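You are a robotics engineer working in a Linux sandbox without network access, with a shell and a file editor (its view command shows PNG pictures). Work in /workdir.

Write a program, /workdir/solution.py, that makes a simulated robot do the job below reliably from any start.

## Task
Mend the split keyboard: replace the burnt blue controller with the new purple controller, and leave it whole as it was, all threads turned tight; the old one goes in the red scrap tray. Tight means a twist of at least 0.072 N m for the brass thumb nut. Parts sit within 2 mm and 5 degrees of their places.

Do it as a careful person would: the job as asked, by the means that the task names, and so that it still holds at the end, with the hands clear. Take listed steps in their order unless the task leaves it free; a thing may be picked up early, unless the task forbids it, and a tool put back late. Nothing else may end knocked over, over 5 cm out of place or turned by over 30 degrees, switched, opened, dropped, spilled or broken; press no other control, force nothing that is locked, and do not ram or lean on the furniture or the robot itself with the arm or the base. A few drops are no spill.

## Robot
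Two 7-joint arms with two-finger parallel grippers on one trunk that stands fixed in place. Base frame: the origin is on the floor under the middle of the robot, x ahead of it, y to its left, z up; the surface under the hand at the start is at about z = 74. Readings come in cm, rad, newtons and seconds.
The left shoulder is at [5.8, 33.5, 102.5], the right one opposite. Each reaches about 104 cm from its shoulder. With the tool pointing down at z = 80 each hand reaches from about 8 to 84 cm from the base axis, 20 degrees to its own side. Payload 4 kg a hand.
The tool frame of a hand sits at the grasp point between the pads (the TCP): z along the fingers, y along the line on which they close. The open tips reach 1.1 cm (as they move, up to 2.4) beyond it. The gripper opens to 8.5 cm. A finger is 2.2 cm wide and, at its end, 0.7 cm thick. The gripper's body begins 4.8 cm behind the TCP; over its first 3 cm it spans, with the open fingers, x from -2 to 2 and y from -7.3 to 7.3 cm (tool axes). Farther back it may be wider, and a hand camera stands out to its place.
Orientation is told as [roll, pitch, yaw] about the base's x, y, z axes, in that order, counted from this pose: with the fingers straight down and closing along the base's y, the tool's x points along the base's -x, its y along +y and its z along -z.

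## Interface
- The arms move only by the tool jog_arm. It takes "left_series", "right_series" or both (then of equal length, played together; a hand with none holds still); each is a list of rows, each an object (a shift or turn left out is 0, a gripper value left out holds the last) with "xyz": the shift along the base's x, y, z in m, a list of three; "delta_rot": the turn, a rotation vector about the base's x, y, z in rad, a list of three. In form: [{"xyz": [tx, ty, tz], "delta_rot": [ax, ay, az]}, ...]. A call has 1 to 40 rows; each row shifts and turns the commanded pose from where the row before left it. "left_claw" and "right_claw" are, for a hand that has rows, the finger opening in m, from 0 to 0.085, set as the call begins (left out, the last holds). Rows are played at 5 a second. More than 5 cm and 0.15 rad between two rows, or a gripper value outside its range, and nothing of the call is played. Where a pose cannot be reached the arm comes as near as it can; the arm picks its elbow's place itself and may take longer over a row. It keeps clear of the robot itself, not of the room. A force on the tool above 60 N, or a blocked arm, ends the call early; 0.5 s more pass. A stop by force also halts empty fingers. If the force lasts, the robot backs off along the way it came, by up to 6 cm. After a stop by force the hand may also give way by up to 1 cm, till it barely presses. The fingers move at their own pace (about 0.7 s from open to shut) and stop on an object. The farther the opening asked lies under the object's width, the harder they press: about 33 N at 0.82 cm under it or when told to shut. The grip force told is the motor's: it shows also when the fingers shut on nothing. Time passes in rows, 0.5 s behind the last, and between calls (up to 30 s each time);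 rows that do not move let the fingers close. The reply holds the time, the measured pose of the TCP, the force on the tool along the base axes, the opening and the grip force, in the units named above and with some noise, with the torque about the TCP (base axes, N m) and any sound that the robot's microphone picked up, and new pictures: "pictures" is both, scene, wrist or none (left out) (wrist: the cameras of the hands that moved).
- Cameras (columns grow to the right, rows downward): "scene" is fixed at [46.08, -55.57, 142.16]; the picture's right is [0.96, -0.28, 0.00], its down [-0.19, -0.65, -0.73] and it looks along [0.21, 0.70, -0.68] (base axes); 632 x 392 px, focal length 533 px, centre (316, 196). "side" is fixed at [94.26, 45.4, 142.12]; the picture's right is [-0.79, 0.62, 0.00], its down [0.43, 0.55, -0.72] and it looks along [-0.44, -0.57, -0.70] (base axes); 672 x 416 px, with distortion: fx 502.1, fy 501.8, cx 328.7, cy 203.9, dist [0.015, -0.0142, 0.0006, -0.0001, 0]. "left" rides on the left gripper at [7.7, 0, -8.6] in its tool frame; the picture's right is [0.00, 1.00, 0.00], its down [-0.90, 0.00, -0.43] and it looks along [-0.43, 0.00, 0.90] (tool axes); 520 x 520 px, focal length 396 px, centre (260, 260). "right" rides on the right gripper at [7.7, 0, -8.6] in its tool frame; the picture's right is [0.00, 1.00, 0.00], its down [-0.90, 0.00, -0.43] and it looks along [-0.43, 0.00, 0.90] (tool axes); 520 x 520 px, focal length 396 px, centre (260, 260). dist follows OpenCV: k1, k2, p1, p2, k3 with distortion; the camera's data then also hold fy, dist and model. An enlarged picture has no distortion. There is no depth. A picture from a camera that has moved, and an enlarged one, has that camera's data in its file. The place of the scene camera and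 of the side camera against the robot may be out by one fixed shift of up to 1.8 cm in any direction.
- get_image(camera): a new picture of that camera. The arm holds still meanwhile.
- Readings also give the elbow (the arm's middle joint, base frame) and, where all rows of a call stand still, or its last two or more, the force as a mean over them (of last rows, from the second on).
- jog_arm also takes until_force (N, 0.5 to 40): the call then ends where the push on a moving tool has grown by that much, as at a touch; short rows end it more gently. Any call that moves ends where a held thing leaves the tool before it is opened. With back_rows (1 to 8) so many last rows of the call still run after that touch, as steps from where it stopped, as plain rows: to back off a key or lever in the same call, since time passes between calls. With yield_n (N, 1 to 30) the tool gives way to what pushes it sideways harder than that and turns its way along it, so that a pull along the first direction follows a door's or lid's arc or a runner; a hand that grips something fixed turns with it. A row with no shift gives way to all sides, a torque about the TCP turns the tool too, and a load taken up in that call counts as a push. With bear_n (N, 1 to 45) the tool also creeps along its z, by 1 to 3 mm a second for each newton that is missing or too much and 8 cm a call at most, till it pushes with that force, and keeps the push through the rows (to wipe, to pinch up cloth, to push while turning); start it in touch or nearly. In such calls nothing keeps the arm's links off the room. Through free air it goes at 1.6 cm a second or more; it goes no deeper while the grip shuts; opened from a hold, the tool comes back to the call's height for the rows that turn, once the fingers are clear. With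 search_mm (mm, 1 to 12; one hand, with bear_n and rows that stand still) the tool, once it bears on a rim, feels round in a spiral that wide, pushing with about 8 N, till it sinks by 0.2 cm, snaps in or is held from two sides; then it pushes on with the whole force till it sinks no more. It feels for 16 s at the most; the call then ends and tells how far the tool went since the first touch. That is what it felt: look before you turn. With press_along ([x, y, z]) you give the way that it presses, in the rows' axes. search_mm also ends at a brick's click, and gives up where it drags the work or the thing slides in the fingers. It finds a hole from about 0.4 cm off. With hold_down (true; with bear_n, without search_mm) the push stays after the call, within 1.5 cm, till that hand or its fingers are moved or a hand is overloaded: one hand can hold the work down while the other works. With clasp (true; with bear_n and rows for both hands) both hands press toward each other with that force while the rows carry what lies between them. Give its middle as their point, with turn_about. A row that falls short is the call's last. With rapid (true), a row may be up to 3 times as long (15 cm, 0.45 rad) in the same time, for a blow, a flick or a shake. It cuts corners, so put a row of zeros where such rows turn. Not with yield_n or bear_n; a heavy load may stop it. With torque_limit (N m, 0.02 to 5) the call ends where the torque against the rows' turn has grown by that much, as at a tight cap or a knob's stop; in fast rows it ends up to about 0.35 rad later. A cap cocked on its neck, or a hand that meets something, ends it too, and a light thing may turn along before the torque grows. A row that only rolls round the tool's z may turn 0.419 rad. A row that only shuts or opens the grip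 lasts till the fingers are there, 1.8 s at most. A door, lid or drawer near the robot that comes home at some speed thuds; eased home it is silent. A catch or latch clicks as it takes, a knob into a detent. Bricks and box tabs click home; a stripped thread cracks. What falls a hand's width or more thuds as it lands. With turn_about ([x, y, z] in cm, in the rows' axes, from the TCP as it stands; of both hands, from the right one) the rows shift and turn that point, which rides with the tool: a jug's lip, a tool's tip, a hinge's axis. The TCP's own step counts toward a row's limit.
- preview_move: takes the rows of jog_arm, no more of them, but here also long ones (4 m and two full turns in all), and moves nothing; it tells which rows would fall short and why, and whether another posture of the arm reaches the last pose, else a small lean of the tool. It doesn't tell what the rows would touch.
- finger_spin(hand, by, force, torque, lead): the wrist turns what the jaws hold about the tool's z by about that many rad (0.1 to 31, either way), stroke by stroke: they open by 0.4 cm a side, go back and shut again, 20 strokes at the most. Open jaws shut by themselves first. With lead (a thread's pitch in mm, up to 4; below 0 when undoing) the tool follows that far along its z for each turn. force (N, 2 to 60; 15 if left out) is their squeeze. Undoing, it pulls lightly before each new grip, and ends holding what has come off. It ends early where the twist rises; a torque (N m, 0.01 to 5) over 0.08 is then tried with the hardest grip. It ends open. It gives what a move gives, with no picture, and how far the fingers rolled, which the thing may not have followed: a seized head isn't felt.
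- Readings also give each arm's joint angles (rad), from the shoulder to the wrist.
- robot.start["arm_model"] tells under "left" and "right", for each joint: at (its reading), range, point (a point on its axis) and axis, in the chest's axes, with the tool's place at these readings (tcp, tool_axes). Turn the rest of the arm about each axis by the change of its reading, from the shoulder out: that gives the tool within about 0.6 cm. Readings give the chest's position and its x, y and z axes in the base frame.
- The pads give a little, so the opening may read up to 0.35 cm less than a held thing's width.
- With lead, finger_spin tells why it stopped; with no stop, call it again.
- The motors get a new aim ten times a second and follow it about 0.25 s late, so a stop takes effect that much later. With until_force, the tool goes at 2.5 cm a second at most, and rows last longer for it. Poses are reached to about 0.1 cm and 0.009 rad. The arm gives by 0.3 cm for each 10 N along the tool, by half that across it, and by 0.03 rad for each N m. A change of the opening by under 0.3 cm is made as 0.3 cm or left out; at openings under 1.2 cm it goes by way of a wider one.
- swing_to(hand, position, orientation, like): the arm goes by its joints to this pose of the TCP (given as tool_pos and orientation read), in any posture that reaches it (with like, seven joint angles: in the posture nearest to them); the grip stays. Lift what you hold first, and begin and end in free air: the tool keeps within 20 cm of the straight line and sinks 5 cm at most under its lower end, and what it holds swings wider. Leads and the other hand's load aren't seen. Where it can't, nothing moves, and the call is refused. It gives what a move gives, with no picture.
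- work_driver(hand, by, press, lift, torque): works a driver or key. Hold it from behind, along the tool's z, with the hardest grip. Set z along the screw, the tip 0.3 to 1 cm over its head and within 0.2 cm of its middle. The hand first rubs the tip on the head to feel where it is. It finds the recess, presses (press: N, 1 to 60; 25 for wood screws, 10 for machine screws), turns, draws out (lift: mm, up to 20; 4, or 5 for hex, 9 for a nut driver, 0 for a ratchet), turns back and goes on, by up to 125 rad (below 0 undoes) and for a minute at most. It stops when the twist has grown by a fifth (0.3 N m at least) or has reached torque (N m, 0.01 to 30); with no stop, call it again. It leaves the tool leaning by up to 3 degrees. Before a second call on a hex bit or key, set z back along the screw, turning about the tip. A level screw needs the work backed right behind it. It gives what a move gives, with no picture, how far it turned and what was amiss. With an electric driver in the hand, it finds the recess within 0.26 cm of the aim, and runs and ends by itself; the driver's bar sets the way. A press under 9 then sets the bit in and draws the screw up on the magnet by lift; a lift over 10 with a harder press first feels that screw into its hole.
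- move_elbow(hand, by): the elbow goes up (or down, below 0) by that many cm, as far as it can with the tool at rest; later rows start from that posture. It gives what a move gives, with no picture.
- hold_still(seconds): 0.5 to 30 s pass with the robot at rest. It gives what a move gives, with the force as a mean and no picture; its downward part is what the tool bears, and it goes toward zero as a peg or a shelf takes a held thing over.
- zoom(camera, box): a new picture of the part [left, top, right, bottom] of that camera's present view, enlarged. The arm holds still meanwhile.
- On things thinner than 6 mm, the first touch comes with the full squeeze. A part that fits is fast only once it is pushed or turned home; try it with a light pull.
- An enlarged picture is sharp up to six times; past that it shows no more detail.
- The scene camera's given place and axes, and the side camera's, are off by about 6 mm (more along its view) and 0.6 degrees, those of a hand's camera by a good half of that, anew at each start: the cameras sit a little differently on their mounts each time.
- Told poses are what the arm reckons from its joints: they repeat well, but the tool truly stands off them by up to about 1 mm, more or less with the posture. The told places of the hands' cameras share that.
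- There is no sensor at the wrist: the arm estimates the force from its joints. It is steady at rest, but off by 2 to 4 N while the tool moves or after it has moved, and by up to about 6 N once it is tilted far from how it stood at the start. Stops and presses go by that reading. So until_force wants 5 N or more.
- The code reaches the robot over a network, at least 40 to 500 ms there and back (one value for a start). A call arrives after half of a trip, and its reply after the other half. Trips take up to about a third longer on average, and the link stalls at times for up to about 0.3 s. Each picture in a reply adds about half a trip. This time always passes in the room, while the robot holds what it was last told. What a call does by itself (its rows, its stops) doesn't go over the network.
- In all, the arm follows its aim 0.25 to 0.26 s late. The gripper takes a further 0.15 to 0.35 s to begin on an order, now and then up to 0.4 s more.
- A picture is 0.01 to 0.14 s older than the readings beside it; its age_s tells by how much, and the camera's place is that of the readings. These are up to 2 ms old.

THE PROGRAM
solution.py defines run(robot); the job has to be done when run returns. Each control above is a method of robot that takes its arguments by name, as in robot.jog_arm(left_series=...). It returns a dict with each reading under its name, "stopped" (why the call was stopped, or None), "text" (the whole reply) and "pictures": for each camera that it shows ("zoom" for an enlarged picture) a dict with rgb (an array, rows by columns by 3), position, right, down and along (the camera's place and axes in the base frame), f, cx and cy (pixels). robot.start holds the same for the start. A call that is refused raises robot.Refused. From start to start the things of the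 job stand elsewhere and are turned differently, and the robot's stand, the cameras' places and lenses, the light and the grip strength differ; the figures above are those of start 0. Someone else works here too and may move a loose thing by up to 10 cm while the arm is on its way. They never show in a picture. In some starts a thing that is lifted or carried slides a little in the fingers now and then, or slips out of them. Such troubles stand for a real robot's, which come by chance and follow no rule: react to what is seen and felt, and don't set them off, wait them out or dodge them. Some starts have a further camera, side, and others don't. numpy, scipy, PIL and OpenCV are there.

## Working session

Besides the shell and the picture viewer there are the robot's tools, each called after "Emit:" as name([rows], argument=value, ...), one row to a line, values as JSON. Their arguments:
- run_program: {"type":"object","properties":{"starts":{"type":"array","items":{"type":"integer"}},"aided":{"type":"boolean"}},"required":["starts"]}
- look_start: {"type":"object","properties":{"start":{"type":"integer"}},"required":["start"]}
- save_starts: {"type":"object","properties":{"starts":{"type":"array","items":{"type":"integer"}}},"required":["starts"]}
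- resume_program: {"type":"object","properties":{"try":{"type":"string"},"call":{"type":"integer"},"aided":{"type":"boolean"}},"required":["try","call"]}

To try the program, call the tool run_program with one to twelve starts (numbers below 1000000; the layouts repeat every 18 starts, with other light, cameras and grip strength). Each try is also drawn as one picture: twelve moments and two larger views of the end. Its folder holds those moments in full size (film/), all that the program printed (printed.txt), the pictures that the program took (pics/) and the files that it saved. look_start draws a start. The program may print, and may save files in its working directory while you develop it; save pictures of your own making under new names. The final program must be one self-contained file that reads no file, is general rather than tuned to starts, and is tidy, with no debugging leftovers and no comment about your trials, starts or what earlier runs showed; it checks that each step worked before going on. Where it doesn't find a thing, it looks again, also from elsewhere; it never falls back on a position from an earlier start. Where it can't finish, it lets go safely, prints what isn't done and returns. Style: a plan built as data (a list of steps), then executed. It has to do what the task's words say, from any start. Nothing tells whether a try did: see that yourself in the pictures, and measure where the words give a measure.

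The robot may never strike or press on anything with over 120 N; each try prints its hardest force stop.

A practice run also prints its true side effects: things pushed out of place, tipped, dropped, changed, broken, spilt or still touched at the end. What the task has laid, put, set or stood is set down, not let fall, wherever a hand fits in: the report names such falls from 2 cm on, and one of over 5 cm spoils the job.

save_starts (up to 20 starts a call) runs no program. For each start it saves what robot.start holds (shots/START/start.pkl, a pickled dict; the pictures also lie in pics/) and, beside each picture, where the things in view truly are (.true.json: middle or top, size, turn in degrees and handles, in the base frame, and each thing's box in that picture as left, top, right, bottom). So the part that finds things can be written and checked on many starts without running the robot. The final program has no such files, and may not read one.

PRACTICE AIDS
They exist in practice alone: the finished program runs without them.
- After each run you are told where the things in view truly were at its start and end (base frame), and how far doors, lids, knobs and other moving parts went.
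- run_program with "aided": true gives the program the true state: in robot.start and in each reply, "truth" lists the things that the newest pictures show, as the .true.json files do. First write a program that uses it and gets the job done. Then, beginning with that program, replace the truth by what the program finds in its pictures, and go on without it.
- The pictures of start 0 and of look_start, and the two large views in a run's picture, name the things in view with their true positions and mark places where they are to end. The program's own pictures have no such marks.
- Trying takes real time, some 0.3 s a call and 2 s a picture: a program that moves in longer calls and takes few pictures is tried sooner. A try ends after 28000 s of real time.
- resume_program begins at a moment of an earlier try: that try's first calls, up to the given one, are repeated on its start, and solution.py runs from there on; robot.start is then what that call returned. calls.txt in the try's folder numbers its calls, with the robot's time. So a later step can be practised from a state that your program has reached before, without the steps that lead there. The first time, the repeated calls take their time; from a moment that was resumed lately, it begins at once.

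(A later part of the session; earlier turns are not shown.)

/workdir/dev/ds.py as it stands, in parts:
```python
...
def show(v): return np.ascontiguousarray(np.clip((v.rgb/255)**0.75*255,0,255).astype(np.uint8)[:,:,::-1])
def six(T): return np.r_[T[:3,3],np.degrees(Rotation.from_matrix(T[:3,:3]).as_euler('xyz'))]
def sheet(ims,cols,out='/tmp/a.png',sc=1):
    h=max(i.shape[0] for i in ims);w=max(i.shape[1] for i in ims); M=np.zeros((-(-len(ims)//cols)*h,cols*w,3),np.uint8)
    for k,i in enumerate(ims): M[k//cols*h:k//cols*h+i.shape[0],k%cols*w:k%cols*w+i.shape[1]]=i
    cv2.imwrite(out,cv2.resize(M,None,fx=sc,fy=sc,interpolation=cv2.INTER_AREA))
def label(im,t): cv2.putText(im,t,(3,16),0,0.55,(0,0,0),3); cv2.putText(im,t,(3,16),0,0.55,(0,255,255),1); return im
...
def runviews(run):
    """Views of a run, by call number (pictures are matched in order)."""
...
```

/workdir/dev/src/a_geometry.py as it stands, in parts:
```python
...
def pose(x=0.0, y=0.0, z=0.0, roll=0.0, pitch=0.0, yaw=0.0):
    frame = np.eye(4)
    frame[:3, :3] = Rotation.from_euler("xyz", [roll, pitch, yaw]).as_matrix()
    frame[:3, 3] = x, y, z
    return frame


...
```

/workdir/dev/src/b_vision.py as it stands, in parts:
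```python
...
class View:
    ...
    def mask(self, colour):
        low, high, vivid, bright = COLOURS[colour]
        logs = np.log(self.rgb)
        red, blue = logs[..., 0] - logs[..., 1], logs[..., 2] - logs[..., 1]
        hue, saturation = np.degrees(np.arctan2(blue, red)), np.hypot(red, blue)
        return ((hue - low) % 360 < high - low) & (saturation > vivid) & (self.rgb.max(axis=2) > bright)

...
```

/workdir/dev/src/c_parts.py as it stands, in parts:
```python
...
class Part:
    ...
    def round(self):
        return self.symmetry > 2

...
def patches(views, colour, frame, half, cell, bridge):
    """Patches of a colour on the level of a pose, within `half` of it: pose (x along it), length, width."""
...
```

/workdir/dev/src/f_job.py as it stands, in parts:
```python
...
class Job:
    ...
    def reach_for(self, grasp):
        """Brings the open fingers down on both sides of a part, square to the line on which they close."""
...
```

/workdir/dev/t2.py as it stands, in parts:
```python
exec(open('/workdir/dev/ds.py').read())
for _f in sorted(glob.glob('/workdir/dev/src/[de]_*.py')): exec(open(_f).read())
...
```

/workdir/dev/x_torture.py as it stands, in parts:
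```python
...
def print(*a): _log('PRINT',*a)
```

```bash
cd /workdir && cat > dev/tor.sh <<'EOF'
#!/bin/bash
for r in "$@"; do echo "=== $r"; grep -E "PRINT|Traceback|Error|DROP|STEP|POSE|reach_for.*usual False|swing_home|can_reach -> False" $r/log.txt | grep -v "forced drop" | grep -vE "tries 1 |POSE.*tilt 0 err .*, 0, " | sed -E 's/array//; s/ +/ /g; s/ grip \[[^]]*\]//; s/usual False //; s/thumb //' | uniq -c -f3 | sed -E 's/^ +1 +//' | cut -c1-170; done
EOF
chmod +x dev/tor.sh; dev/tor.sh runs/028_*
```

```text
=== runs/028_start0
332.1 #93 DROP far nut from h 7.1
419.6 #130 POSE 35 far nut true [63.0, -25.8, 75.2] tilt 90 err (([-0. , -0.02, -0.09]), 93, 177)
419.6 #131 reach_for far nut hand [ 62.4 -26.3 77. 0. 0. 40.3] span 1.6 play 1.15 bite 0.54 risk 0.03 detour 1.20
472.1 #148 swing_home -> None pos [ 48.06 -25.43 101.66 0. -0.229 -0.286] F [0.0, 1.2, -1.3] gap 2.68/0.1 []
524.7 #175 STEP ok take off the far nut tries 2 time 328
582.0 #208 DROP display from h 4.2
604.1 #220 POSE 49 display true [63.4, -12.6, 74.5] tilt 180 err (([-0.03, -0.02, 0.03]), 179, 0)
604.1 #221 reach_for display hand [ 63.1 -12.7 76.6 -0. -30. 14.4] span 1.4 play 0.70 bite 0.25 risk 1.47 detour 2.20
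657.1 #238 swing_home -> None pos [ 48.03 -25.51 101.64 0.115 -0.172 0.115] F [1.3, -0.4, -1.1] gap 2.52/0.0 []
688.3 #253 POSE 56 display true [60.8, -26.7, 74.9] tilt 4 err (([0.01, 0.02, 0.04]), 0, 0)
688.3 #254 reach_for display hand [ 61.3 -26.7 77.1 0. 0. 2.2] span 1.4 play 1.15 bite 0.52 risk 0.01 detour 1.00
766.2 #295 STEP ok unplug the display tries 2 time 208
790.9 #309 DROP burnt controller from h 4.1
813.0 #320 POSE 68 burnt controller true [60.8, 9.3, 74.4] tilt 173 err (([-0.03, -0.04, 0.03]), 173, 179)
836.8 #328 POSE 69 burnt controller true [60.8, 9.3, 74.4] tilt 173 err (([-0.01, -0.06, 0.02]), 173, 179)
836.8 #328 PRINT put the burnt controller in the scrap tray: the fingers can't get at the burnt controller
864.8 #339 POSE 70 burnt controller true [60.8, 9.3, 74.4] tilt 173 err (([-0.01, -0.05, 0.05]), 175, 179)
888.3 #347 POSE 71 burnt controller true [60.8, 9.3, 74.4] tilt 173 err (([-0. , -0.03, -0.01]), 173, 179)
888.3 #347 PRINT put the burnt controller in the scrap tray: the fingers can't get at the burnt controller
917.0 #358 POSE 72 burnt controller true [60.8, 9.3, 74.4] tilt 173 err (([-0.02, -0.08, 0.09]), 174, 180)
941.1 #366 POSE 73 burnt controller true [60.8, 9.3, 74.4] tilt 173 err (([-0.02, -0.05, 0.04]), 174, 180)
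941.1 #367 reach_for burnt controller hand [58.8 7.8 76.4 -0.6 0. 37. ] span 1.8 play 0.70 bite 0.16 risk 1.74 detour 6.63
971.9 #379 PRINT put the burnt controller in the scrap tray: nothing bears the burnt controller there
1007.0 #395 POSE 77 burnt controller true [63.2, -32.1, 74.8] tilt 173 err (([-0.03, -0.03, 0.02]), 172, -1)
1007.0 #396 reach_for burnt controller hand [ 63.8 -32.2 76.8 0.4 0. -2.7] span 1.8 play 1.15 bite 0.49 risk 0.02 detour 5.83
1062.3 #418 POSE 79 burnt controller true [59.4, 17.7, 74.8] tilt 173 err (([-0.05, -0.08, 0.06]), 175, 0)
1062.3 #418 STEP ok put the burnt controller in the scrap tray tries 5 time 296
1186.2 #482 DROP display from h 2.7
1208.6 #494 POSE 99 display true [63.7, -27.1, 74.9] tilt 180 err (([-0.01, 0.01, 0.01]), 179, 0)
1208.6 #495 reach_for display hand [ 60.7 -27.4 76.7 -0. -55. 6.6] span 1.4 play 1.15 bite 0.27 risk 1.27 detour 1.74
1262.8 #512 swing_home -> None pos [ 48.03 -25.46 101.64 0.172 0.115 0.115] F [0.3, 0.3, -0.4] gap 2.52/0.0 []
      4 1316.9 #539 PRINT plug in the display: the display is not to be found
1491.3 #637 POSE 106 display true [61.7, -27.6, 75.0] tilt 65 err (([ 0.05, -0.01, -0.15]), 67, -2)
1491.3 #638 reach_for display hand [ 61.9 -28.2 77.4 -0.8 0. -76.1] span 3.8 play 1.15 bite 0.43 risk 0.37 detour 1.00
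1586.8 #686 STEP ok plug in the display tries 6 time 451
1887.0 #799 DROP far nut from h 4.8
2081.6 #860 STEP ok screw the far nut tight tries 2 time 239
=== runs/028_start1
189.9 #57 DROP near nut from h 6.7
212.4 #70 reach_for near nut hand [ 70.8 -14.9 76.9 0. 30. -89.7] span 1.6 play 1.15 bite 0.44 risk 0.32 detour 1.00
276.4 #93 POSE 39 near nut true [74.5, -20.3, 74.9] tilt 0 err (([-0.04, -0.1 , 0.27]), 170, -91)
276.4 #94 reach_for near nut hand [ 74.3 -19.7 77.2 4. -29.9 -84.9] span 1.6 play 1.15 bite 0.48 risk 0.32 detour 2.42
330.5 #110 swing_home -> None pos [ 54.96 -30.16 99. 0.115 0. -0.172] F [0.0, 0.6, 0.2] gap 2.69/0.1 []
431.9 #151 POSE 42 near nut true [74.6, -20.4, 75.2] tilt 90 err (([ 0.03, -0.02, -0.09]), 93, -7)
431.9 #152 reach_for near nut hand [ 74. -20.3 77.1 -6.9 0. 10.3] span 1.6 play 1.15 bite 0.43 risk 0.27 detour 1.21
531.2 #194 STEP ok take off the near nut tries 2 time 476
670.1 #225 DROP far nut from h 4.7
727.2 #255 STEP ok take off the far nut tries 2 time 196
816.7 #307 DROP burnt controller from h 6.1
838.6 #318 POSE 66 burnt controller true [64.6, 0.1, 75.0] tilt 151 err (([-0. , -0.05, 0.07]), 150, -1)
861.8 #326 POSE 67 burnt controller true [64.6, 0.1, 75.0] tilt 151 err (([-0.04, -0.05, 0.07]), 151, -1)
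861.8 #327 reach_for burnt controller hand [65.3 0.1 77.6 -0.2 0. 3.7] span 1.8 play 1.15 bite 0.44 risk 0.09 detour 5.47
911.9 #349 POSE 69 burnt controller true [61.7, 11.1, 74.8] tilt 173 err (([ 0.01, -0.11, 0.12]), 174, 180)
911.9 #349 STEP ok put the burnt controller in the scrap tray tries 2 time 118
1031.5 #412 DROP display from h 2.8
1053.4 #424 POSE 89 display true [65.5, -23.9, 74.9] tilt 180 err (([-0.02, -0.09, 0.05]), 174, -1)
1053.4 #425 reach_for display hand [ 64. -23.4 76.9 8.5 -54.7 -32.1] span 1.4 play 1.15 bite 0.16 risk 1.86 detour 1.74
1110.8 #442 swing_home -> None pos [ 54.91 -30.25 99.02 -0.229 0. 0. ] F [1.9, 0.2, 0.1] gap 2.48/0.0 []
1179.7 #482 STEP ok plug in the display tries 2 time 199
1477.9 #595 DROP far nut from h 6.5
1499.9 #606 POSE 124 far nut true [73.6, -15.9, 75.7] tilt 0 err (([-0.02, -0.11, 0.32]), 171, 129)
1499.9 #607 reach_for far nut hand [ 71.9 -16.5 77.3 12.7 -44.3 1.3] span 1.6 play 1.15 bite 0.45 risk 0.33 detour 1.97
1558.1 #624 swing_home -> None pos [ 54.97 -30.21 99. -0.115 -0.229 -0.115] F [0.5, -0.8, -0.9] gap 2.73/0.0 []
1626.5 #653 POSE 127 far nut true [74.4, -25.2, 75.2] tilt 90 err (([-0.03, -0.01, -0.04]), 90, -179)
1626.5 #654 reach_for far nut hand [ 73.3 -25.2 77.1 -7. -0. 15. ] span 1.6 play 1.15 bite 0.47 risk 0.09 detour 1.15
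1869.7 #726 STEP ok screw the far nut tight tries 2 time 437
```

```bash
cd /workdir && sed -n '/#366 .*POSE 73/,/#380/p' runs/028_start0/log.txt | cut -c1-220 | grep -v TRUE; echo; sed -n '/#495 reach_for/,/#540/p' runs/028_start0/log.txt | cut -c1-220 | grep -v "TRUE [bsg]"; ls runs/028_start0/*.pkl | grep drop; ls runs/028_start0/pics | sed -n '150,200p' | grep png
```

```text
 941.1 #366    POSE 73 burnt controller true [60.8, 9.3, 74.4] tilt 173 err (array([-0.02, -0.05,  0.04]), 174, 180)
 941.1 #366    examine burnt controller -> [  60.804    9.26    74.199 -179.418    5.833 -142.984]
 941.1 #366    locate burnt controller -> [  60.804    9.26    74.199 -179.418    5.833 -142.984]
 941.1 #366    rise_over_seat burnt controller -> None
 941.1 #367    can_reach -> True
 941.1 #367 reach_for burnt controller hand [58.8  7.8 76.4 -0.6  0.  37. ] grip [  2.5   0.   -2.2 180.    5.8 180. ] span 1.8 play 0.70 usual False bite 0.16 risk 1.74 detour 6.63
 958.8 #373    push -> False pos [58.75   7.73  76.45  -0.286  0.    37.185] F [-0.1, 1.1, -0.3] gap 2.52/0.0 []
 960.9 #374    close_on -> None pos [58.79   7.84  76.43  -0.286  0.    37.185] F [0.1, 0.7, -0.4] gap 1.8/27.4 []
 962.7 #375    lift 1.200 -> None pos [58.8    7.77  77.65  -0.286  0.    37.185] F [1.3, 0.4, -1.9] gap 1.8/27.4 []
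 965.7 #377    fit 74 update share 0.52 d [ 0.344  0.28  -0.    -0.     0.    -0.015]
 965.7 #377    update scrap tray -> {'keyboa': [65.32, -5.253, 0.41], 'spares': [67.297, -25.638, -4.636], 'scrap ': [60.591, 18.31, 32.03]}
 965.7 #377 set_down [ 57.716  15.589  78.821   0.    -16.058  43.398]
 971.9 #379    push 6 0.100 -> False pos [ 57.72   15.56   77.95    0.115 -15.814  43.43 ] F [-0.5, -0.5, -0.7] gap 1.8/27.5 []
 971.9 #379 PRINT put the burnt controller in the scrap tray: nothing bears the burnt controller there
 971.9 #379 == freeing the hand
 973.0 #380 == put the burnt controller in the scrap tray

1208.6 #495 reach_for display hand [ 60.7 -27.4  76.7  -0.  -55.    6.6] grip [  0.    0.   -3.6 180.   56.2  -0. ] span 1.4 play 1.15 usual False bite 0.27 risk 1.27 detour 1.74
1228.7 #502    push -> False pos [ 60.77  -27.39   76.73   -0.286 -55.176   6.704] F [0.4, -0.6, 0.7] gap 2.56/0.1 []
1228.7 #503       TRUE red display modu [63.7, -27.1, 74.9] 95.0 180
1231.3 #503    close_on -> None pos [ 60.77  -27.4    76.74    0.115 -54.717   6.417] F [0.7, -0.4, 1.2] gap 1.4/26.6 []
1231.3 #504       TRUE red display modu [63.7, -27.1, 76.1] 95.0 180
1233.2 #504    lift 1.200 -> None pos [ 60.73  -27.43   77.9     0.    -54.717   6.417] F [0.9, 0.1, -0.2] gap 1.4/26.2 []
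1233.2 #505       TRUE red display modu [63.8, -26.5, 78.6] 85.0 125
1237.2 #506    fit 100 update share 0.63 d [ 0.019  0.077 -0.     0.     0.     0.   ]
1237.2 #506    update spares tray -> {'keyboa': [65.354, -5.245, 0.514], 'spares': [67.267, -25.678, -4.655], 'scrap ': [60.135, 18.107, 32.297]}
1237.2 #506 set_down [  60.44   -26.772   77.698   -0.      64.171 -172.98 ]
1237.2 #507       TRUE red display modu [63.5, -26.4, 76.5] -82.0 61
1246.6 #508       TRUE red display modu [63.6, -26.3, 76.0] -82.0 61
1249.6 #508    push 6 0.100 -> True pos [  60.56   -26.76    77.7     -0.115   64.4   -173.091] F [2.2, -0.2, 2.1] gap 1.4/26.6 []
1249.6 #509       TRUE red display modu [61.7, -27.6, 75.0] -76.0 65
1253.2 #510    let_go -> (array([  58.69 ,  -27.06 ,   78.54 ,   -0.115,   64.515, -173.091]), [-0.134, 1.166, -0.284, 2.429, 0.012, -1.543, 0.295])
1262.8 #512    swing_home -> None pos [ 48.03  -25.46  101.64    0.172   0.115   0.115] F [0.3, 0.3, -0.4] gap 2.52/0.0 []
1266.2 #514    fit 101 update share 1.00 d [ 0.025 -0.091 -0.    -0.     0.    -0.   ]
1266.2 #514    update spares tray -> {'keyboa': [65.354, -5.245, 0.514], 'spares': [67.284, -25.771, -4.664], 'scrap ': [60.135, 18.107, 32.297]}
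1282.3 #523    examine display -> None
1316.9 #539 PRINT plug in the display: the display is not to be found
1316.9 #539 == freeing the hand
1321.1 #542    lift 3.000 -> None pos [ 59.88    8.08  100.54   -0.     -0.516  -0.172] F [-1.2, 1.0, 0.8] gap 8.52/0.0 ['right hand out of reach, approached as far as the arm can: row 1 (row 1: joint 4 at its end (1 is 
1321.1 #542 == plug in the display
1325.0 #544    fit 102 update share 1.00 d [ 0.005 -0.012 -0.    -0.     0.     0.   ]
1325.0 #544    update spares tray -> {'keyboa': [65.354, -5.245, 0.514], 'spares': [67.288, -25.783, -4.658], 'scrap ': [60.135, 18.107, 32.297]}
1358.3 #563 PRINT plug in the display: the display is not to be found
1358.3 #563 == freeing the hand
1362.6 #566    lift 3.000 -> None pos [ 59.92    8.02  100.55    0.286  -0.286   0.   ] F [-0.3, 0.9, -0.7] gap 8.52/0.0 ['right hand out of reach, approached as far as the arm can: row 1 (row 1: joint 4 at its end (1 is
1362.6 #566 == plug in the display
1366.6 #568    fit 103 update share 1.00 d [-0.017 -0.013 -0.    -0.     0.     0.   ]
1366.6 #568    update spares tray -> {'keyboa': [65.354, -5.245, 0.514], 'spares': [67.271, -25.795, -4.648], 'scrap ': [60.135, 18.107, 32.297]}
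1399.7 #587 PRINT plug in the display: the display is not to be found
1399.7 #587 == freeing the hand
1404.3 #590    lift 3.000 -> None pos [ 60.09    7.82  100.93    0.286  -0.688   0.   ] F [0.4, 0.3, -1.8] gap 8.52/0.1 ['right hand out of reach, approached as far as the arm can: row 2 (row 2: joint 4 at its end (1 is 
1404.3 #590 == plug in the display
1408.3 #592    fit 104 update share 1.00 d [ 0.008  0.016 -0.    -0.     0.    -0.001]
1408.3 #592    update spares tray -> {'keyboa': [65.354, -5.245, 0.514], 'spares': [67.28, -25.779, -4.703], 'scrap ': [60.135, 18.107, 32.297]}
1441.5 #611 PRINT plug in the display: the display is not to be found
1441.5 #611 == freeing the hand
1445.8 #614    lift 3.000 -> None pos [ 60.01    7.96  100.46    0.401  -0.229   0.057] F [1.0, 0.8, -1.1] gap 8.52/0.0 ['right hand out of reach, approached as far as the arm can: row 1 (row 1: joint 4 at its end (1 is 
1445.8 #614 == plug in the display
1449.7 #616    fit 105 update share 1.00 d [-0.004 -0.012 -0.    -0.     0.     0.001]
1449.7 #616    update spares tray -> {'keyboa': [65.354, -5.245, 0.514], 'spares': [67.275, -25.79, -4.632], 'scrap ': [60.135, 18.107, 32.297]}
1491.3 #637    POSE 106 display true [61.7, -27.6, 75.0] tilt 65 err (array([ 0.05, -0.01, -0.15]), 67, -2)
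1491.3 #637    examine display -> [ 61.807 -27.848  74.959  67.061   0.839  13.934]
1491.3 #637    locate display -> [ 61.807 -27.848  74.959  67.061   0.839  13.934]
1491.3 #637    rise_over_seat display -> None
1491.3 #638    can_reach -> True
1491.3 #638 reach_for display hand [ 61.9 -28.2  77.4  -0.8   0.  -76.1] grip [-0.3  0.  -2.5 67.1  0.  90. ] span 3.8 play 1.15 usual False bite 0.43 risk 0.37 detour 1.00
1503.6 #644    push -> False pos [ 61.94  -28.19   77.46   -0.917  -0.172 -76.089] F [0.1, 0.6, 0.1] gap 4.92/0.2 []
1503.6 #645       TRUE red display modu [61.8, -27.6, 75.0] -75.0 65
1505.8 #645    close_on -> None pos [ 61.95  -28.19   77.48   -0.917  -0.172 -76.089] F [0.1, 0.6, 0.0] gap 3.8/32.2 []
1505.8 #646       TRUE red display modu [61.8, -27.5, 76.2] -75.0 65
1507.6 #646    lift 1.200 -> None pos [ 61.9   -28.1    78.69   -0.917  -0.172 -76.089] F [0.5, 0.6, -1.3] gap 3.8/31.7 []
1507.6 #647       TRUE red display modu [63.4, -26.5, 77.5] -2.0 65
1511.3 #648    fit 107 update share 0.67 d [ 0.041  0.163 -0.     0.     0.    -0.   ]
1511.3 #648    update spares tray -> {'keyboa': [65.354, -5.245, 0.514], 'spares': [67.329, -25.632, -4.647], 'scrap ': [60.135, 18.107, 32.297]}
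1511.3 #648 set_down [ 62.004 -26.552  77.148   0.    -49.847   7.058]
1511.3 #649       TRUE red display modu [63.6, -26.3, 75.6] 8.0 15
1516.1 #650       TRUE red display modu [63.6, -26.3, 75.0] 8.0 15
1519.2 #650    push 6 0.100 -> True pos [ 62.07  -26.55   77.04   -0.172 -50.248   7.105] F [1.9, 0.1, 1.2] gap 3.8/32.6 []
1519.2 #651       TRUE red display modu [63.4, -26.4, 74.9] 8.0 0
1522.9 #652    let_go -> (array([ 60.56 , -26.7  ,  78.31 ,   0.115, -49.79 ,   6.875]), [-0.398, 1.047, -0.707, 2.283, 2.793, 1.004, 0.731])
1528.5 #654    fit 108 update share 1.00 d [-0.011 -0.142 -0.    -0.     0.     0.   ]
1528.5 #654    update spares tray -> {'keyboa': [65.354, -5.245, 0.514], 'spares': [67.307, -25.773, -4.644], 'scrap ': [60.135, 18.107, 32.297]}
1542.8 #661    POSE 113 display true [63.4, -26.4, 74.9] tilt 0 err (array([-0.  ,  0.03,  0.04]), 0, 1)
1542.8 #661    examine display -> [ 63.399 -26.367  75.209   0.      0.     98.507]
1542.8 #661    locate display -> [ 63.399 -26.367  75.209   0.      0.     98.507]
1542.8 #661    rise_over_seat display -> None
1542.8 #662    can_reach -> True
1542.8 #662 reach_for display hand [ 63.5 -27.2  77.1   0.    0.   98.5] grip [ 0.8  0.  -1.9  0.   0.   0. ] span 1.4 play 1.15 usual True bite 0.52 risk 0.13 detour 0.00
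1549.0 #664    fit 114 sight share 0.84 d [ 0.005  0.033 -0.034 -0.001 -0.008 -0.002]
1555.0 #669    push -> False pos [ 63.48  -27.25   77.07    0.     -0.172  98.377] F [-0.3, -1.0, 0.1] gap 2.56/0.0 []
1557.2 #670    close_on -> None pos [ 63.46  -27.25   77.08   -0.401   0.115  98.434] F [-0.5, -0.6, -0.6] gap 1.4/29.5 []
1557.2 #671       TRUE red display modu [63.4, -26.3, 76.2] 8.0 0
1559.0 #671    lift 1.200 -> None pos [ 63.49  -27.14   78.32   -0.516   0.115  98.434] F [-0.4, 0.4, -0.9] gap 1.4/29.3 []
1559.0 #672    fit 115 check_grip share 1.00 d [ 0.025  0.011 -0.048  0.001  0.001 -0.002]
1559.0 #672    check_grip -> [ 0.875  0.011 -1.928  0.069  0.045 -0.113]
1559.0 #673       TRUE red display modu [65.4, -5.1, 77.7] -90.0 0
1568.3 #674    update keyboard -> {'keyboa': [65.377, -5.2, 0.569], 'spares': [67.307, -25.773, -4.644], 'scrap ': [60.135, 18.107, 32.297]}
1568.3 #675       TRUE red display modu [65.3, -5.1, 77.7] -90.0 0
1568.3 #675    fit 116 check_grip share 1.00 d [-0.014 -0.004  0.021  0.001  0.004  0.001]
1568.3 #675    check_grip -> [ 0.861  0.007 -1.906  0.15   0.298 -0.06 ]
1568.3 #676       TRUE red display modu [65.4, -5.0, 78.0] -90.0 0
1570.2 #677       TRUE red display modu [65.7, -5.2, 77.8] -90.0 0
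1571.2 #678       TRUE red display modu [65.6, -5.2, 77.6] -89.0 0
1572.2 #679       TRUE red display modu [65.6, -5.2, 77.4] -89.0 0
1573.3 #680       TRUE red display modu [65.5, -5.2, 76.9] -89.0 1
1576.8 #680    push -> True pos [64.66  -5.25  79.05  -0.    -0.115  0.688] F [0.3, 0.6, 0.8] gap 1.4/29.1 []
1576.8 #680    offer display -> None
1576.8 #681    HEARD ['heard: snap']
1576.8 #681       TRUE red display modu [65.5, -5.2, 76.8] -89.0 0
1581.1 #681    push 24 0.100 -> True pos [64.67  -5.25  78.89  -0.    -0.229  0.688] F [-0.5, 0.0, 0.9] gap 1.4/29.7 ['heard: snap']
1584.7 #683    let_go -> (array([64.75 , -5.24 , 80.87 , -0.   , -0.229,  0.688]), [0.087, 1.283, -1.183, 0.925, 1.11, 1.449, 2.227])
1586.8 #685    update keyboard -> {'keyboa': [65.343, -5.241, 0.614], 'spares': [67.307, -25.773, -4.644], 'scrap ': [60.135, 18.107, 32.297]}
1586.8 #686    fit 117 sight share 0.93 d [-0.026  0.018 -0.134 -0.001  0.028  0.001]
1586.8 #686    look_at_seat display -> [ 0.2    0.019  3.012 -0.046  1.585  0.084]
1586.8 #686    rise_over_seat display -> -0.038
1586.8 #686 STEP ok plug in the display tries 6 time 451
1586.8 #686 == put the guard back
1590.6 #688    fit 118 update share 1.00 d [-0.091 -0.017 -0.    -0.     0.    -0.001]
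1590.6 #688    update spares tray -> {'keyboa': [65.343, -5.241, 0.614], 'spares': [67.214, -25.782, -4.679], 'scrap ': [60.135, 18.107, 32.297]}
1605.0 #695    POSE 121 guard true [69.5, -31.7, 75.3] tilt 0 err (array([-0.01, -0.03,  0.01]), 0, 180)
1605.0 #695    examine guard -> [ 69.486 -31.728  75.459   0.      0.    175.624]
1605.0 #695    locate guard -> [ 69.486 -31.728  75.459   0.      0.    175.624]
1605.0 #695    rise_over_seat guard -> None
1605.0 #696    can_reach -> True
1605.0 #696 reach_for guard hand [ 69.5 -31.7  77.1   0.    0.   -4.4] grip [ 0.  -0.  -1.6  0.   0.   0. ] span 3.8 play 1.15 usual True bite 0.65 risk 0.01 detour 0.00
1616.1 #698    fit 122 sight share 0.96 d [ 0.015 -0.003 -0.005  0.001  0.    -0.001]
1622.2 #703    push -> False pos [ 69.48  -31.66   77.08    0.      0.     -4.183] F [0.6, 0.4, 0.0] gap 4.92/0.0 []
1624.2 #704    close_on -> None pos [ 69.49  -31.66   77.12    0.      0.     -4.183] F [0.6, 0.4, 0.0] gap 3.8/28.7 []
1626.1 #705    lift 1.200 -> None pos [ 69.48  -31.69   78.29    0.      0.     -4.183] F [0.9, -0.4, -0.9] gap 3.8/28.7 []
1626.1 #706    fit 123 check_grip share 0.77 d [-0.013  0.007 -0.051  0.001  0.002  0.006]
1626.1 #706    check_grip -> [-0.013  0.007 -1.671  0.071  0.12   0.367]
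1631.5 #708    update keyboard -> {'keyboa': [65.392, -5.249, 0.625], 'spares': [67.214, -25.782, -4.679], 'scrap ': [60.135, 18.107, 32.297]}
1631.5 #709    fit 124 check_grip share 0.78 d [-0.003 -0.001  0.006 -0.     0.002 -0.001]
1631.5 #709    check_grip -> [-0.015  0.006 -1.665  0.061  0.214  0.336]
1642.6 #714    push -> True pos [65.35  -5.2   79.41   0.    -0.172  0.286] F [-0.7, 0.3, 0.2] gap 3.8/29.3 []
1642.6 #714    offer guard -> None
1646.3 #716    let_go -> (array([65.38 , -5.31 , 81.43 ,  0.   , -0.172,  0.286]), [0.096, 1.285, -1.187, 0.887, 1.108, 1.47, 2.244])
1648.3 #718    update keyboard -> {'keyboa': [65.367, -5.23, 0.62], 'spares': [67.214, -25.782, -4.679], 'scrap ': [60.135, 18.107, 32.297]}
1648.3 #719    fit 125 sight share 0.91 d [-0.009  0.064 -0.164 -0.003 -0.002 -0.001]
1648.3 #719    look_at_seat guard -> [-0.002  0.064  3.722 -0.185 -0.108 -0.065]
1648.3 #719    rise_over_seat guard -> -0.028
1648.3 #719 STEP ok put the guard back tries 1 time 61
1648.3 #719 == screw the near thumb nut tight
1652.0 #721    fit 126 update share 1.00 d [ 0.033  0.044 -0.     0.     0.    -0.001]
1652.0 #721    update spares tray -> {'keyboa': [65.367, -5.23, 0.62], 'spares': [67.251, -25.742, -4.733], 'scrap ': [60.135, 18.107, 32.297]}
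1666.2 #728    POSE 129 near thumb nut true [71.7, -20.1, 74.9] tilt 0 err (array([0.02, 0.03, 0.01]), 0, 20)
1666.2 #728    examine near thumb nut -> [ 71.716 -20.073  75.458   0.      0.     30.   ]
1666.2 #728    locate near thumb nut -> [ 71.716 -20.073  75.458   0.      0.     30.   ]
1666.2 #728    rise_over_seat near thumb nut -> None
1666.2 #729    can_reach -> True
1666.2 #729 reach_for near thumb nut hand [ 71.7 -20.1  76.9   0.    0.  -15. ] grip [-0.   0.  -1.4  0.   0.   0. ] span 1.6 play 1.15 usual True bite 0.95 risk 0.01 detour 0.00
1677.2 #731    fit 130 sight share 0.90 d [-0.079  0.005  0.117  0.007  0.01  -0.   ]
1683.2 #736    push -> False pos [ 71.76  -20.03   76.9     0.     -0.172 -14.782] F [0.3, 0.2, 0.1] gap 2.68/0.1 []
1685.7 #737    close_on -> None pos [ 71.76  -20.03   76.9     0.     -0.172 -14.782] F [0.3, 0.2, 0.2] gap 1.6/23.7 []
1687.5 #738    lift 1.200 -> None pos [ 71.73  -20.04   78.16    0.     -0.286 -14.782] F [-0.1, 0.8, -0.7] gap 1.6/23.6 []
1687.5 #739    fit 131 check_grip share 0.68 d [-0.097  0.019  0.137 -0.01   0.01  -0.   ]
1687.5 #739    check_grip -> [-0.097  0.019 -1.313 -0.589  0.584 -0.003]
1691.5 #741    update keyboard -> {'keyboa': [65.406, -5.25, 0.63], 'spares': [67.251, -25.742, -4.733], 'scrap ': [60.135, 18.107, 32.297]}
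1691.5 #742    fit 132 check_grip share 0.77 d [-0.006 -0.     0.009 -0.013  0.     0.   ]
1691.5 #742    check_grip -> [-0.104  0.019 -1.304 -1.32   0.612 -0.004]
1696.3 #747       TRUE new purple contr [66.2, -5.2, 75.9] -89.0 0
1696.3 #747       TRUE red display modu [65.6, -5.2, 76.8] -89.0 0
1699.8 #747    push -> True pos [62.18  -4.02  80.63   1.432 -0.573  0.688] F [-2.9, 0.7, 0.4] gap 1.6/23.9 []
1699.8 #747    offer near thumb nut -> None
1709.2 #749    start_thread near thumb nut -> None pos [62.18  -3.97  80.5    1.203 -0.63  73.625] F [-2.1, 0.0, -3.4] gap 1.56/23.6 []
1713.1 #751    let_go -> (array([62.35 , -4.03 , 82.63 ,  1.089, -0.63 , 73.625]), [0.319, 1.004, -0.351, 1.0, 0.295, 1.187, -2.485])
1723.0 #754    update keyboard -> {'keyboa': [65.419, -5.28, 0.758], 'spares': [67.251, -25.742, -4.733], 'scrap ': [60.135, 18.107, 32.297]}
1723.0 #755    fit 133 sight share 0.88 d [-0.092  0.027  0.302  0.     0.004 -0.   ]
1723.0 #755    look_at_seat near thumb nut -> [-3.201  1.329  5.136  0.022  0.225  0.   ]
1723.0 #755    rise_over_seat near thumb nut -> 0.286
1723.0 #755 reach_for near thumb nut hand [62.2 -4.  80.4  0.   0.   0. ] grip [ 0.   0.  -1.4  0.   0.   0. ] span 1.6 play 1.15 usual True bite 0.95 risk 0.00 detour 0.00
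1731.6 #761    push -> False pos [62.21  -4.02  80.42   0.172  0.115 -0.286] F [-1.1, -0.1, -0.7] gap 2.76/0.1 []
1733.4 #763       TRUE new purple contr [66.3, -5.2, 75.9] -89.0 0
1771.7 #769       TRUE new purple contr [66.2, -5.3, 75.9] -89.0 0
1771.7 #769       TRUE red display modu [65.6, -5.3, 76.8] -89.0 0
1800.3 #772    strokes near thumb nut -0.331 -> None pos [62.16  -3.99  80.42   0.115  0.     0.172] F [-1.0, 0.1, -0.4] gap 2.48/0.0 []
1800.3 #773    STOP finger_spin the twist at the wrist rose to the torque asked for
1833.9 #773    spin -> the twist at the wrist rose to the torque asked for pos [ 62.17   -4.1    80.36   -0.115   0.    114.19 ] F [0.0, -0.6, -0.4] gap 2.48/0.0 ['fingers rolled: 7.889']
1841.7 #775    update keyboard -> {'keyboa': [65.451, -5.283, 0.965], 'spares': [67.251, -25.742, -4.733], 'scrap ': [60.135, 18.107, 32.297]}
1841.7 #776    fit 134 sight share 0.90 d [-0.105  0.027 -0.032  0.002  0.008 -0.   ]
1841.7 #776    look_at_seat near thumb nut -> [-3.201  1.33   4.773  0.127  0.431  0.   ]
1841.7 #776    rise_over_seat near thumb nut -> -0.077
1841.7 #776 STEP ok screw the near thumb nut tight tries 1 time 193
1841.7 #776 == screw the far thumb nut tight
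1845.6 #778    fit 135 update share 1.00 d [ 0.028 -0.013 -0.    -0.     0.     0.001]
1845.6 #778    update spares tray -> {'keyboa': [65.451, -5.283, 0.965], 'spares': [67.278, -25.757, -4.653], 'scrap ': [60.135, 18.107, 32.297]}
1860.0 #785    POSE 138 far thumb nut true [71.2, -25.1, 74.9] tilt 0 err (array([ 0.02,  0.01, -0.02]), 0, -31)
1860.0 #785    examine far thumb nut -> [ 71.222 -25.089  75.427   0.      0.    110.77 ]
1860.0 #785    locate far thumb nut -> [ 71.222 -25.089  75.427   0.      0.    110.77 ]
1860.0 #785    rise_over_seat far thumb nut -> None
1860.0 #786    can_reach -> True
1860.0 #786 reach_for far thumb nut hand [ 71.2 -25.1  76.9   0.    0.  -24.2] grip [ 0.   0.  -1.4  0.   0.   0. ] span 1.6 play 1.15 usual True bite 0.95 risk 0.00 detour 0.00
1871.5 #788    fit 139 sight share 0.85 d [-0.085 -0.029  0.149  0.007  0.013  0.   ]
1877.5 #793    push -> False pos [ 71.23  -25.06   76.8    -0.115  -0.229 -24.007] F [-0.1, -0.4, -0.2] gap 2.72/0.1 []
1879.5 #794    close_on -> None pos [ 71.23  -25.06   76.83   -0.115  -0.229 -24.007] F [0.0, -0.6, 0.2] gap 1.56/26.2 []
1881.3 #795    lift 1.200 -> None pos [ 71.21  -25.06   78.04   -0.115  -0.229 -24.007] F [-0.2, 0.4, -0.9] gap 1.56/26.4 []
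1881.3 #796    fit 140 check_grip share 0.73 d [-0.114  0.011  0.162  0.007  0.015 -0.   ]
1881.3 #796    check_grip -> [-0.114  0.011 -1.288  0.379  0.848  0.003]
1887.0 #799 DROP far thumb nut from h 4.8
1887.0 #799 PRINT screw the far thumb nut tight: forced drop
1887.0 #799 == freeing the hand
1891.5 #802    lift 3.000 -> None pos [ 69.25  -10.17   84.94   -0.286  -0.516  -4.011] F [-1.1, 0.2, -1.2] gap 1.76/0.1 []
1891.5 #802 == screw the far thumb nut tight
1908.7 #810    POSE 143 far thumb nut true [71.4, -12.6, 74.5] tilt 0 err (array([ 0.06, -0.04, -0.02]), 0, 22)
1908.7 #810    examine far thumb nut -> [ 71.463 -12.636  75.035   0.      0.    -20.143]
1908.7 #810    locate far thumb nut -> [ 71.463 -12.636  75.035   0.      0.    -20.143]
1908.7 #810    rise_over_seat far thumb nut -> None
1908.7 #811    can_reach -> True
1908.7 #811 reach_for far thumb nut hand [ 71.5 -12.6  76.5   0.    0.   -5.1] grip [ 0.   0.  -1.4  0.   0.  -0. ] span 1.6 play 1.15 usual True bite 0.95 risk 0.09 detour 0.00
1921.4 #813    fit 144 sight share 0.86 d [-0.054  0.02   0.109  0.003  0.009 -0.   ]
1927.5 #818    push -> False pos [ 71.43  -12.62   76.39    0.     -0.115  -5.099] F [-0.1, 0.9, -0.1] gap 2.68/0.1 []
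1929.6 #819    close_on -> None pos [ 71.44  -12.63   76.43    0.     -0.115  -5.099] F [-0.3, 0.8, -0.2] gap 1.6/23.3 []
1931.4 #820    lift 1.200 -> None pos [ 71.42  -12.64   77.69    0.     -0.115  -5.099] F [0.0, 0.2, -0.8] gap 1.6/23.1 []
1931.4 #821    fit 145 check_grip share 0.73 d [-0.071 -0.001  0.17   0.012  0.015 -0.   ]
1931.4 #821    check_grip -> [-0.071 -0.001 -1.28   0.677  0.838  0.005]
1934.6 #823    update keyboard -> {'keyboa': [65.412, -5.288, 1.002], 'spares': [67.278, -25.757, -4.653], 'scrap ': [60.135, 18.107, 32.297]}
1934.6 #824    fit 146 check_grip share 0.73 d [ 0.035  0.    -0.046  0.009 -0.013 -0.   ]
1934.6 #824    check_grip -> [-0.036 -0.    -1.326  1.208  0.08  -0.008]
1942.9 #829    push -> True pos [68.61  -6.46  80.62  -1.375 -0.172  0.917] F [-0.9, -1.3, 1.0] gap 1.6/22.9 []
1942.9 #829    offer far thumb nut -> None
1952.3 #831    start_thread far thumb nut -> None pos [68.58  -6.49  80.54  -1.375 -0.401 74.083] F [0.0, -0.1, -2.2] gap 1.6/22.8 []
1956.2 #833    let_go -> (array([68.59 , -6.48 , 82.67 , -1.375, -0.401, 73.568]), [0.464, 1.077, 0.187, 0.782, -0.161, 1.269, -2.189])
1966.2 #836    update keyboard -> {'keyboa': [65.414, -5.293, 1.114], 'spares': [67.278, -25.757, -4.653], 'scrap ': [60.135, 18.107, 32.297]}
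1966.2 #837    fit 147 sight share 0.85 d [-0.089  0.019  0.349 -0.002  0.011  0.   ]
1966.2 #837    look_at_seat far thumb nut -> [ 3.2   -1.28   5.189 -0.14   0.618 -0.001]
1966.2 #837    rise_over_seat far thumb nut -> 0.339
1966.2 #837 reach_for far thumb nut hand [68.6 -6.5 80.4  0.   0.   0. ] grip [ 0.   0.  -1.4  0.   0.   0. ] span 1.6 play 1.15 usual True bite 0.95 risk 0.07 detour 0.00
1975.2 #843    push -> False pos [68.61  -6.51  80.37  -0.401  0.057 -0.115] F [-0.1, -0.8, 0.0] gap 2.68/0.1 []
2058.8 #856    strokes far thumb nut -0.351 -> None pos [68.65  -6.52  80.44  -0.115  0.115  0.286] F [0.5, -0.2, -0.5] gap 2.48/0.0 []
2058.8 #857    STOP finger_spin the twist at the wrist rose to the torque asked for
2076.7 #857    spin -> the twist at the wrist rose to the torque asked for pos [  68.58    -6.57    80.46    -0.115   -0.516 -126.681] F [-1.1, -0.6, -0.7] gap 2.48/0.1 ['fingers rolled: 3.211']
2081.6 #859    update keyboard -> {'keyboa': [65.411, -5.318, 0.861], 'spares': [67.278, -25.757, -4.653], 'scrap ': [60.135, 18.107, 32.297]}
2081.6 #860    fit 148 sight share 0.82 d [-0.099  0.018 -0.008  0.004  0.016  0.   ]
2081.6 #860    look_at_seat far thumb nut -> [ 3.2   -1.28   4.808  0.245  0.918  0.002]
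2081.6 #860    rise_over_seat far thumb nut -> -0.042
2081.6 #860 STEP ok screw the far thumb nut tight tries 2 time 239
2081.6 #860 == withdraw the hand
2085.9 #861 STEP ok withdraw the hand tries 1 time 4
runs/028_start0/drop_burnt_controller_068.pkl
runs/028_start0/drop_burnt_controller_069.pkl
runs/028_start0/drop_burnt_controller_070.pkl
runs/028_start0/drop_burnt_controller_071.pkl
runs/028_start0/drop_burnt_controller_072.pkl
runs/028_start0/drop_burnt_controller_073.pkl
runs/028_start0/drop_burnt_controller_077.pkl
runs/028_start0/drop_burnt_controller_079.pkl
runs/028_start0/drop_display_049.pkl
runs/028_start0/drop_display_056.pkl
runs/028_start0/drop_display_099.pkl
runs/028_start0/drop_display_106.pkl
runs/028_start0/drop_far_thumb_nut_035.pkl
337_right.png
343_zoom.png
345_right.png
346_zoom.png
363_right.png
365_zoom.png
367_zoom.png
369_zoom.png
371_right.png
374_zoom.png
376_zoom.png
378_zoom.png
383_right.png
385_zoom.png
387_zoom.png
389_zoom.png
392_right.png
394_zoom.png
396_zoom.png
398_zoom.png
403_right.png
405_zoom.png
407_zoom.png
409_zoom.png
412_right.png
414_zoom.png
```

```bash
cd /workdir && python - <<'EOF'
import glob,re,numpy as np
np.set_printoptions(precision=2,suppress=True,linewidth=200)
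for r in sorted(glob.glob('runs/024_*')+glob.glob('runs/028_*')):
    L=open(r+'/log.txt').read().split('\n'); step=''; out=[]; F=[]
    for i,l in enumerate(L):
        if ' == ' in l: step=l.split('== ')[1]
        m=re.search(r'check_grip -> \[(.*)\]',l)
        if m and 'screw' in step: out.append([float(x) for x in m.group(1).split()][:3])
        if 'offer' in l and 'nut' in l:
            p=[x for x in L[max(0,i-6):i] if 'push' in x][-1]; F.append(re.search(r'F (\[.*?\])',p).group(1))
    o=np.array(out)
    if len(o): print(r[5:], 'x',o[:,0],'z',o[:,2],*F)
EOF
```

```text
024_start32 x [-0.08 -0.07 -0.12 -0.1 ] z [-1.42 -1.44 -1.4  -1.43] [-2.7, 0.1, 2.2] [-1.0, 0.4, -0.1]
024_start33 x [-0.13 -0.13 -0.08 -0.07] z [-1.38 -1.38 -1.49 -1.49] [-1.1, 0.2, 0.7] [-0.7, 0.7, -1.0]
024_start34 x [-0.16 -0.19  0.02  0.  ] z [-1.36 -1.33 -1.42 -1.39] [-3.5, -2.2, 2.6] [-0.7, -1.2, 0.5]
024_start35 x [-0.04 -0.02 -0.11 -0.11] z [-1.4  -1.42 -1.28 -1.05] [2.6, 0.2, 0.8] [2.1, 2.1, 0.8]
024_start36 x [-0.06] z [-1.34]
024_start37 x [-0.06 -0.04 -0.01  0.02] z [-1.3  -1.32 -1.41 -1.45] [-1.4, 0.6, 0.6] [-1.5, 0.9, 0.9]
024_start38 x [-0.12 -0.11  0.01 -0.03] z [-1.39 -1.4  -1.41 -1.35] [1.3, 0.5, 1.2] [0.3, 0.7, 2.2]
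024_start39 x [-0.07 -0.05 -0.06 -0.06] z [-1.33 -1.35 -1.27 -1.27] [0.8, 2.7, 0.4] [1.1, 1.1, 1.9]
024_start40 x [-0.1  -0.1  -0.08 -0.07] z [-1.29 -1.2  -1.42 -1.44] [-4.6, -1.6, 2.1] [-1.5, 1.4, 0.0]
024_start41 x [-0.08 -0.09 -0.06 -0.04] z [-1.34 -1.33 -1.33 -1.35] [-1.5, 1.9, 1.6] [2.0, 1.3, 1.6]
024_start43 x [-0.05 -0.04 -0.1  -0.09] z [-1.39 -1.41 -1.29 -1.31] [-1.1, 1.2, 1.3] [0.1, 1.7, 2.3]
028_start0 x [-0.1  -0.1  -0.11 -0.07 -0.04] z [-1.31 -1.3  -1.29 -1.28 -1.33] [-2.9, 0.7, 0.4] [-0.9, -1.3, 1.0]
028_start1 x [-0.04 -0.04 -0.01 -0.07 -0.09] z [-1.33 -1.33 -1.43 -1.38 -1.36] [0.3, 1.2, -0.3] [1.0, 0.1, -0.3]
```

```bash
cd /workdir && cat > /tmp/dbg.py <<'EOF'
exec(open('/workdir/dev/ds.py').read())
RV=runviews('028_start0'); ks=[k for k in RV if 513<=k<=523]; print(ks)
ims=[]
for k in ks[1:5]+[max(k for k in RV if k<364)]:
    v=RV[k](); im=show(v); m=v.mask('red'); cv2.drawContours(im,cv2.findContours(np.uint8(m),cv2.RETR_LIST,cv2.CHAIN_APPROX_SIMPLE)[0],-1,(255,255,0),1); ims.append(label(im,str(k)))
    if k==ks[1]: print([(six(p)[:2],round(a,2),round(b,2)) for p,a,b in patches([v],'red',pose(60,-25,75.2),60,0.08,0.4) if a>.3])
sheet(ims,3,sc=0.8)
EOF
python /tmp/dbg.py
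```

```text
[514, 515, 517, 519, 521, 523]
[(array([ 93.76, -19.97]), np.float32(1.23), np.float32(0.64)), (array([ 61.75, -27.62]), np.float32(3.72), np.float32(0.65))]
```

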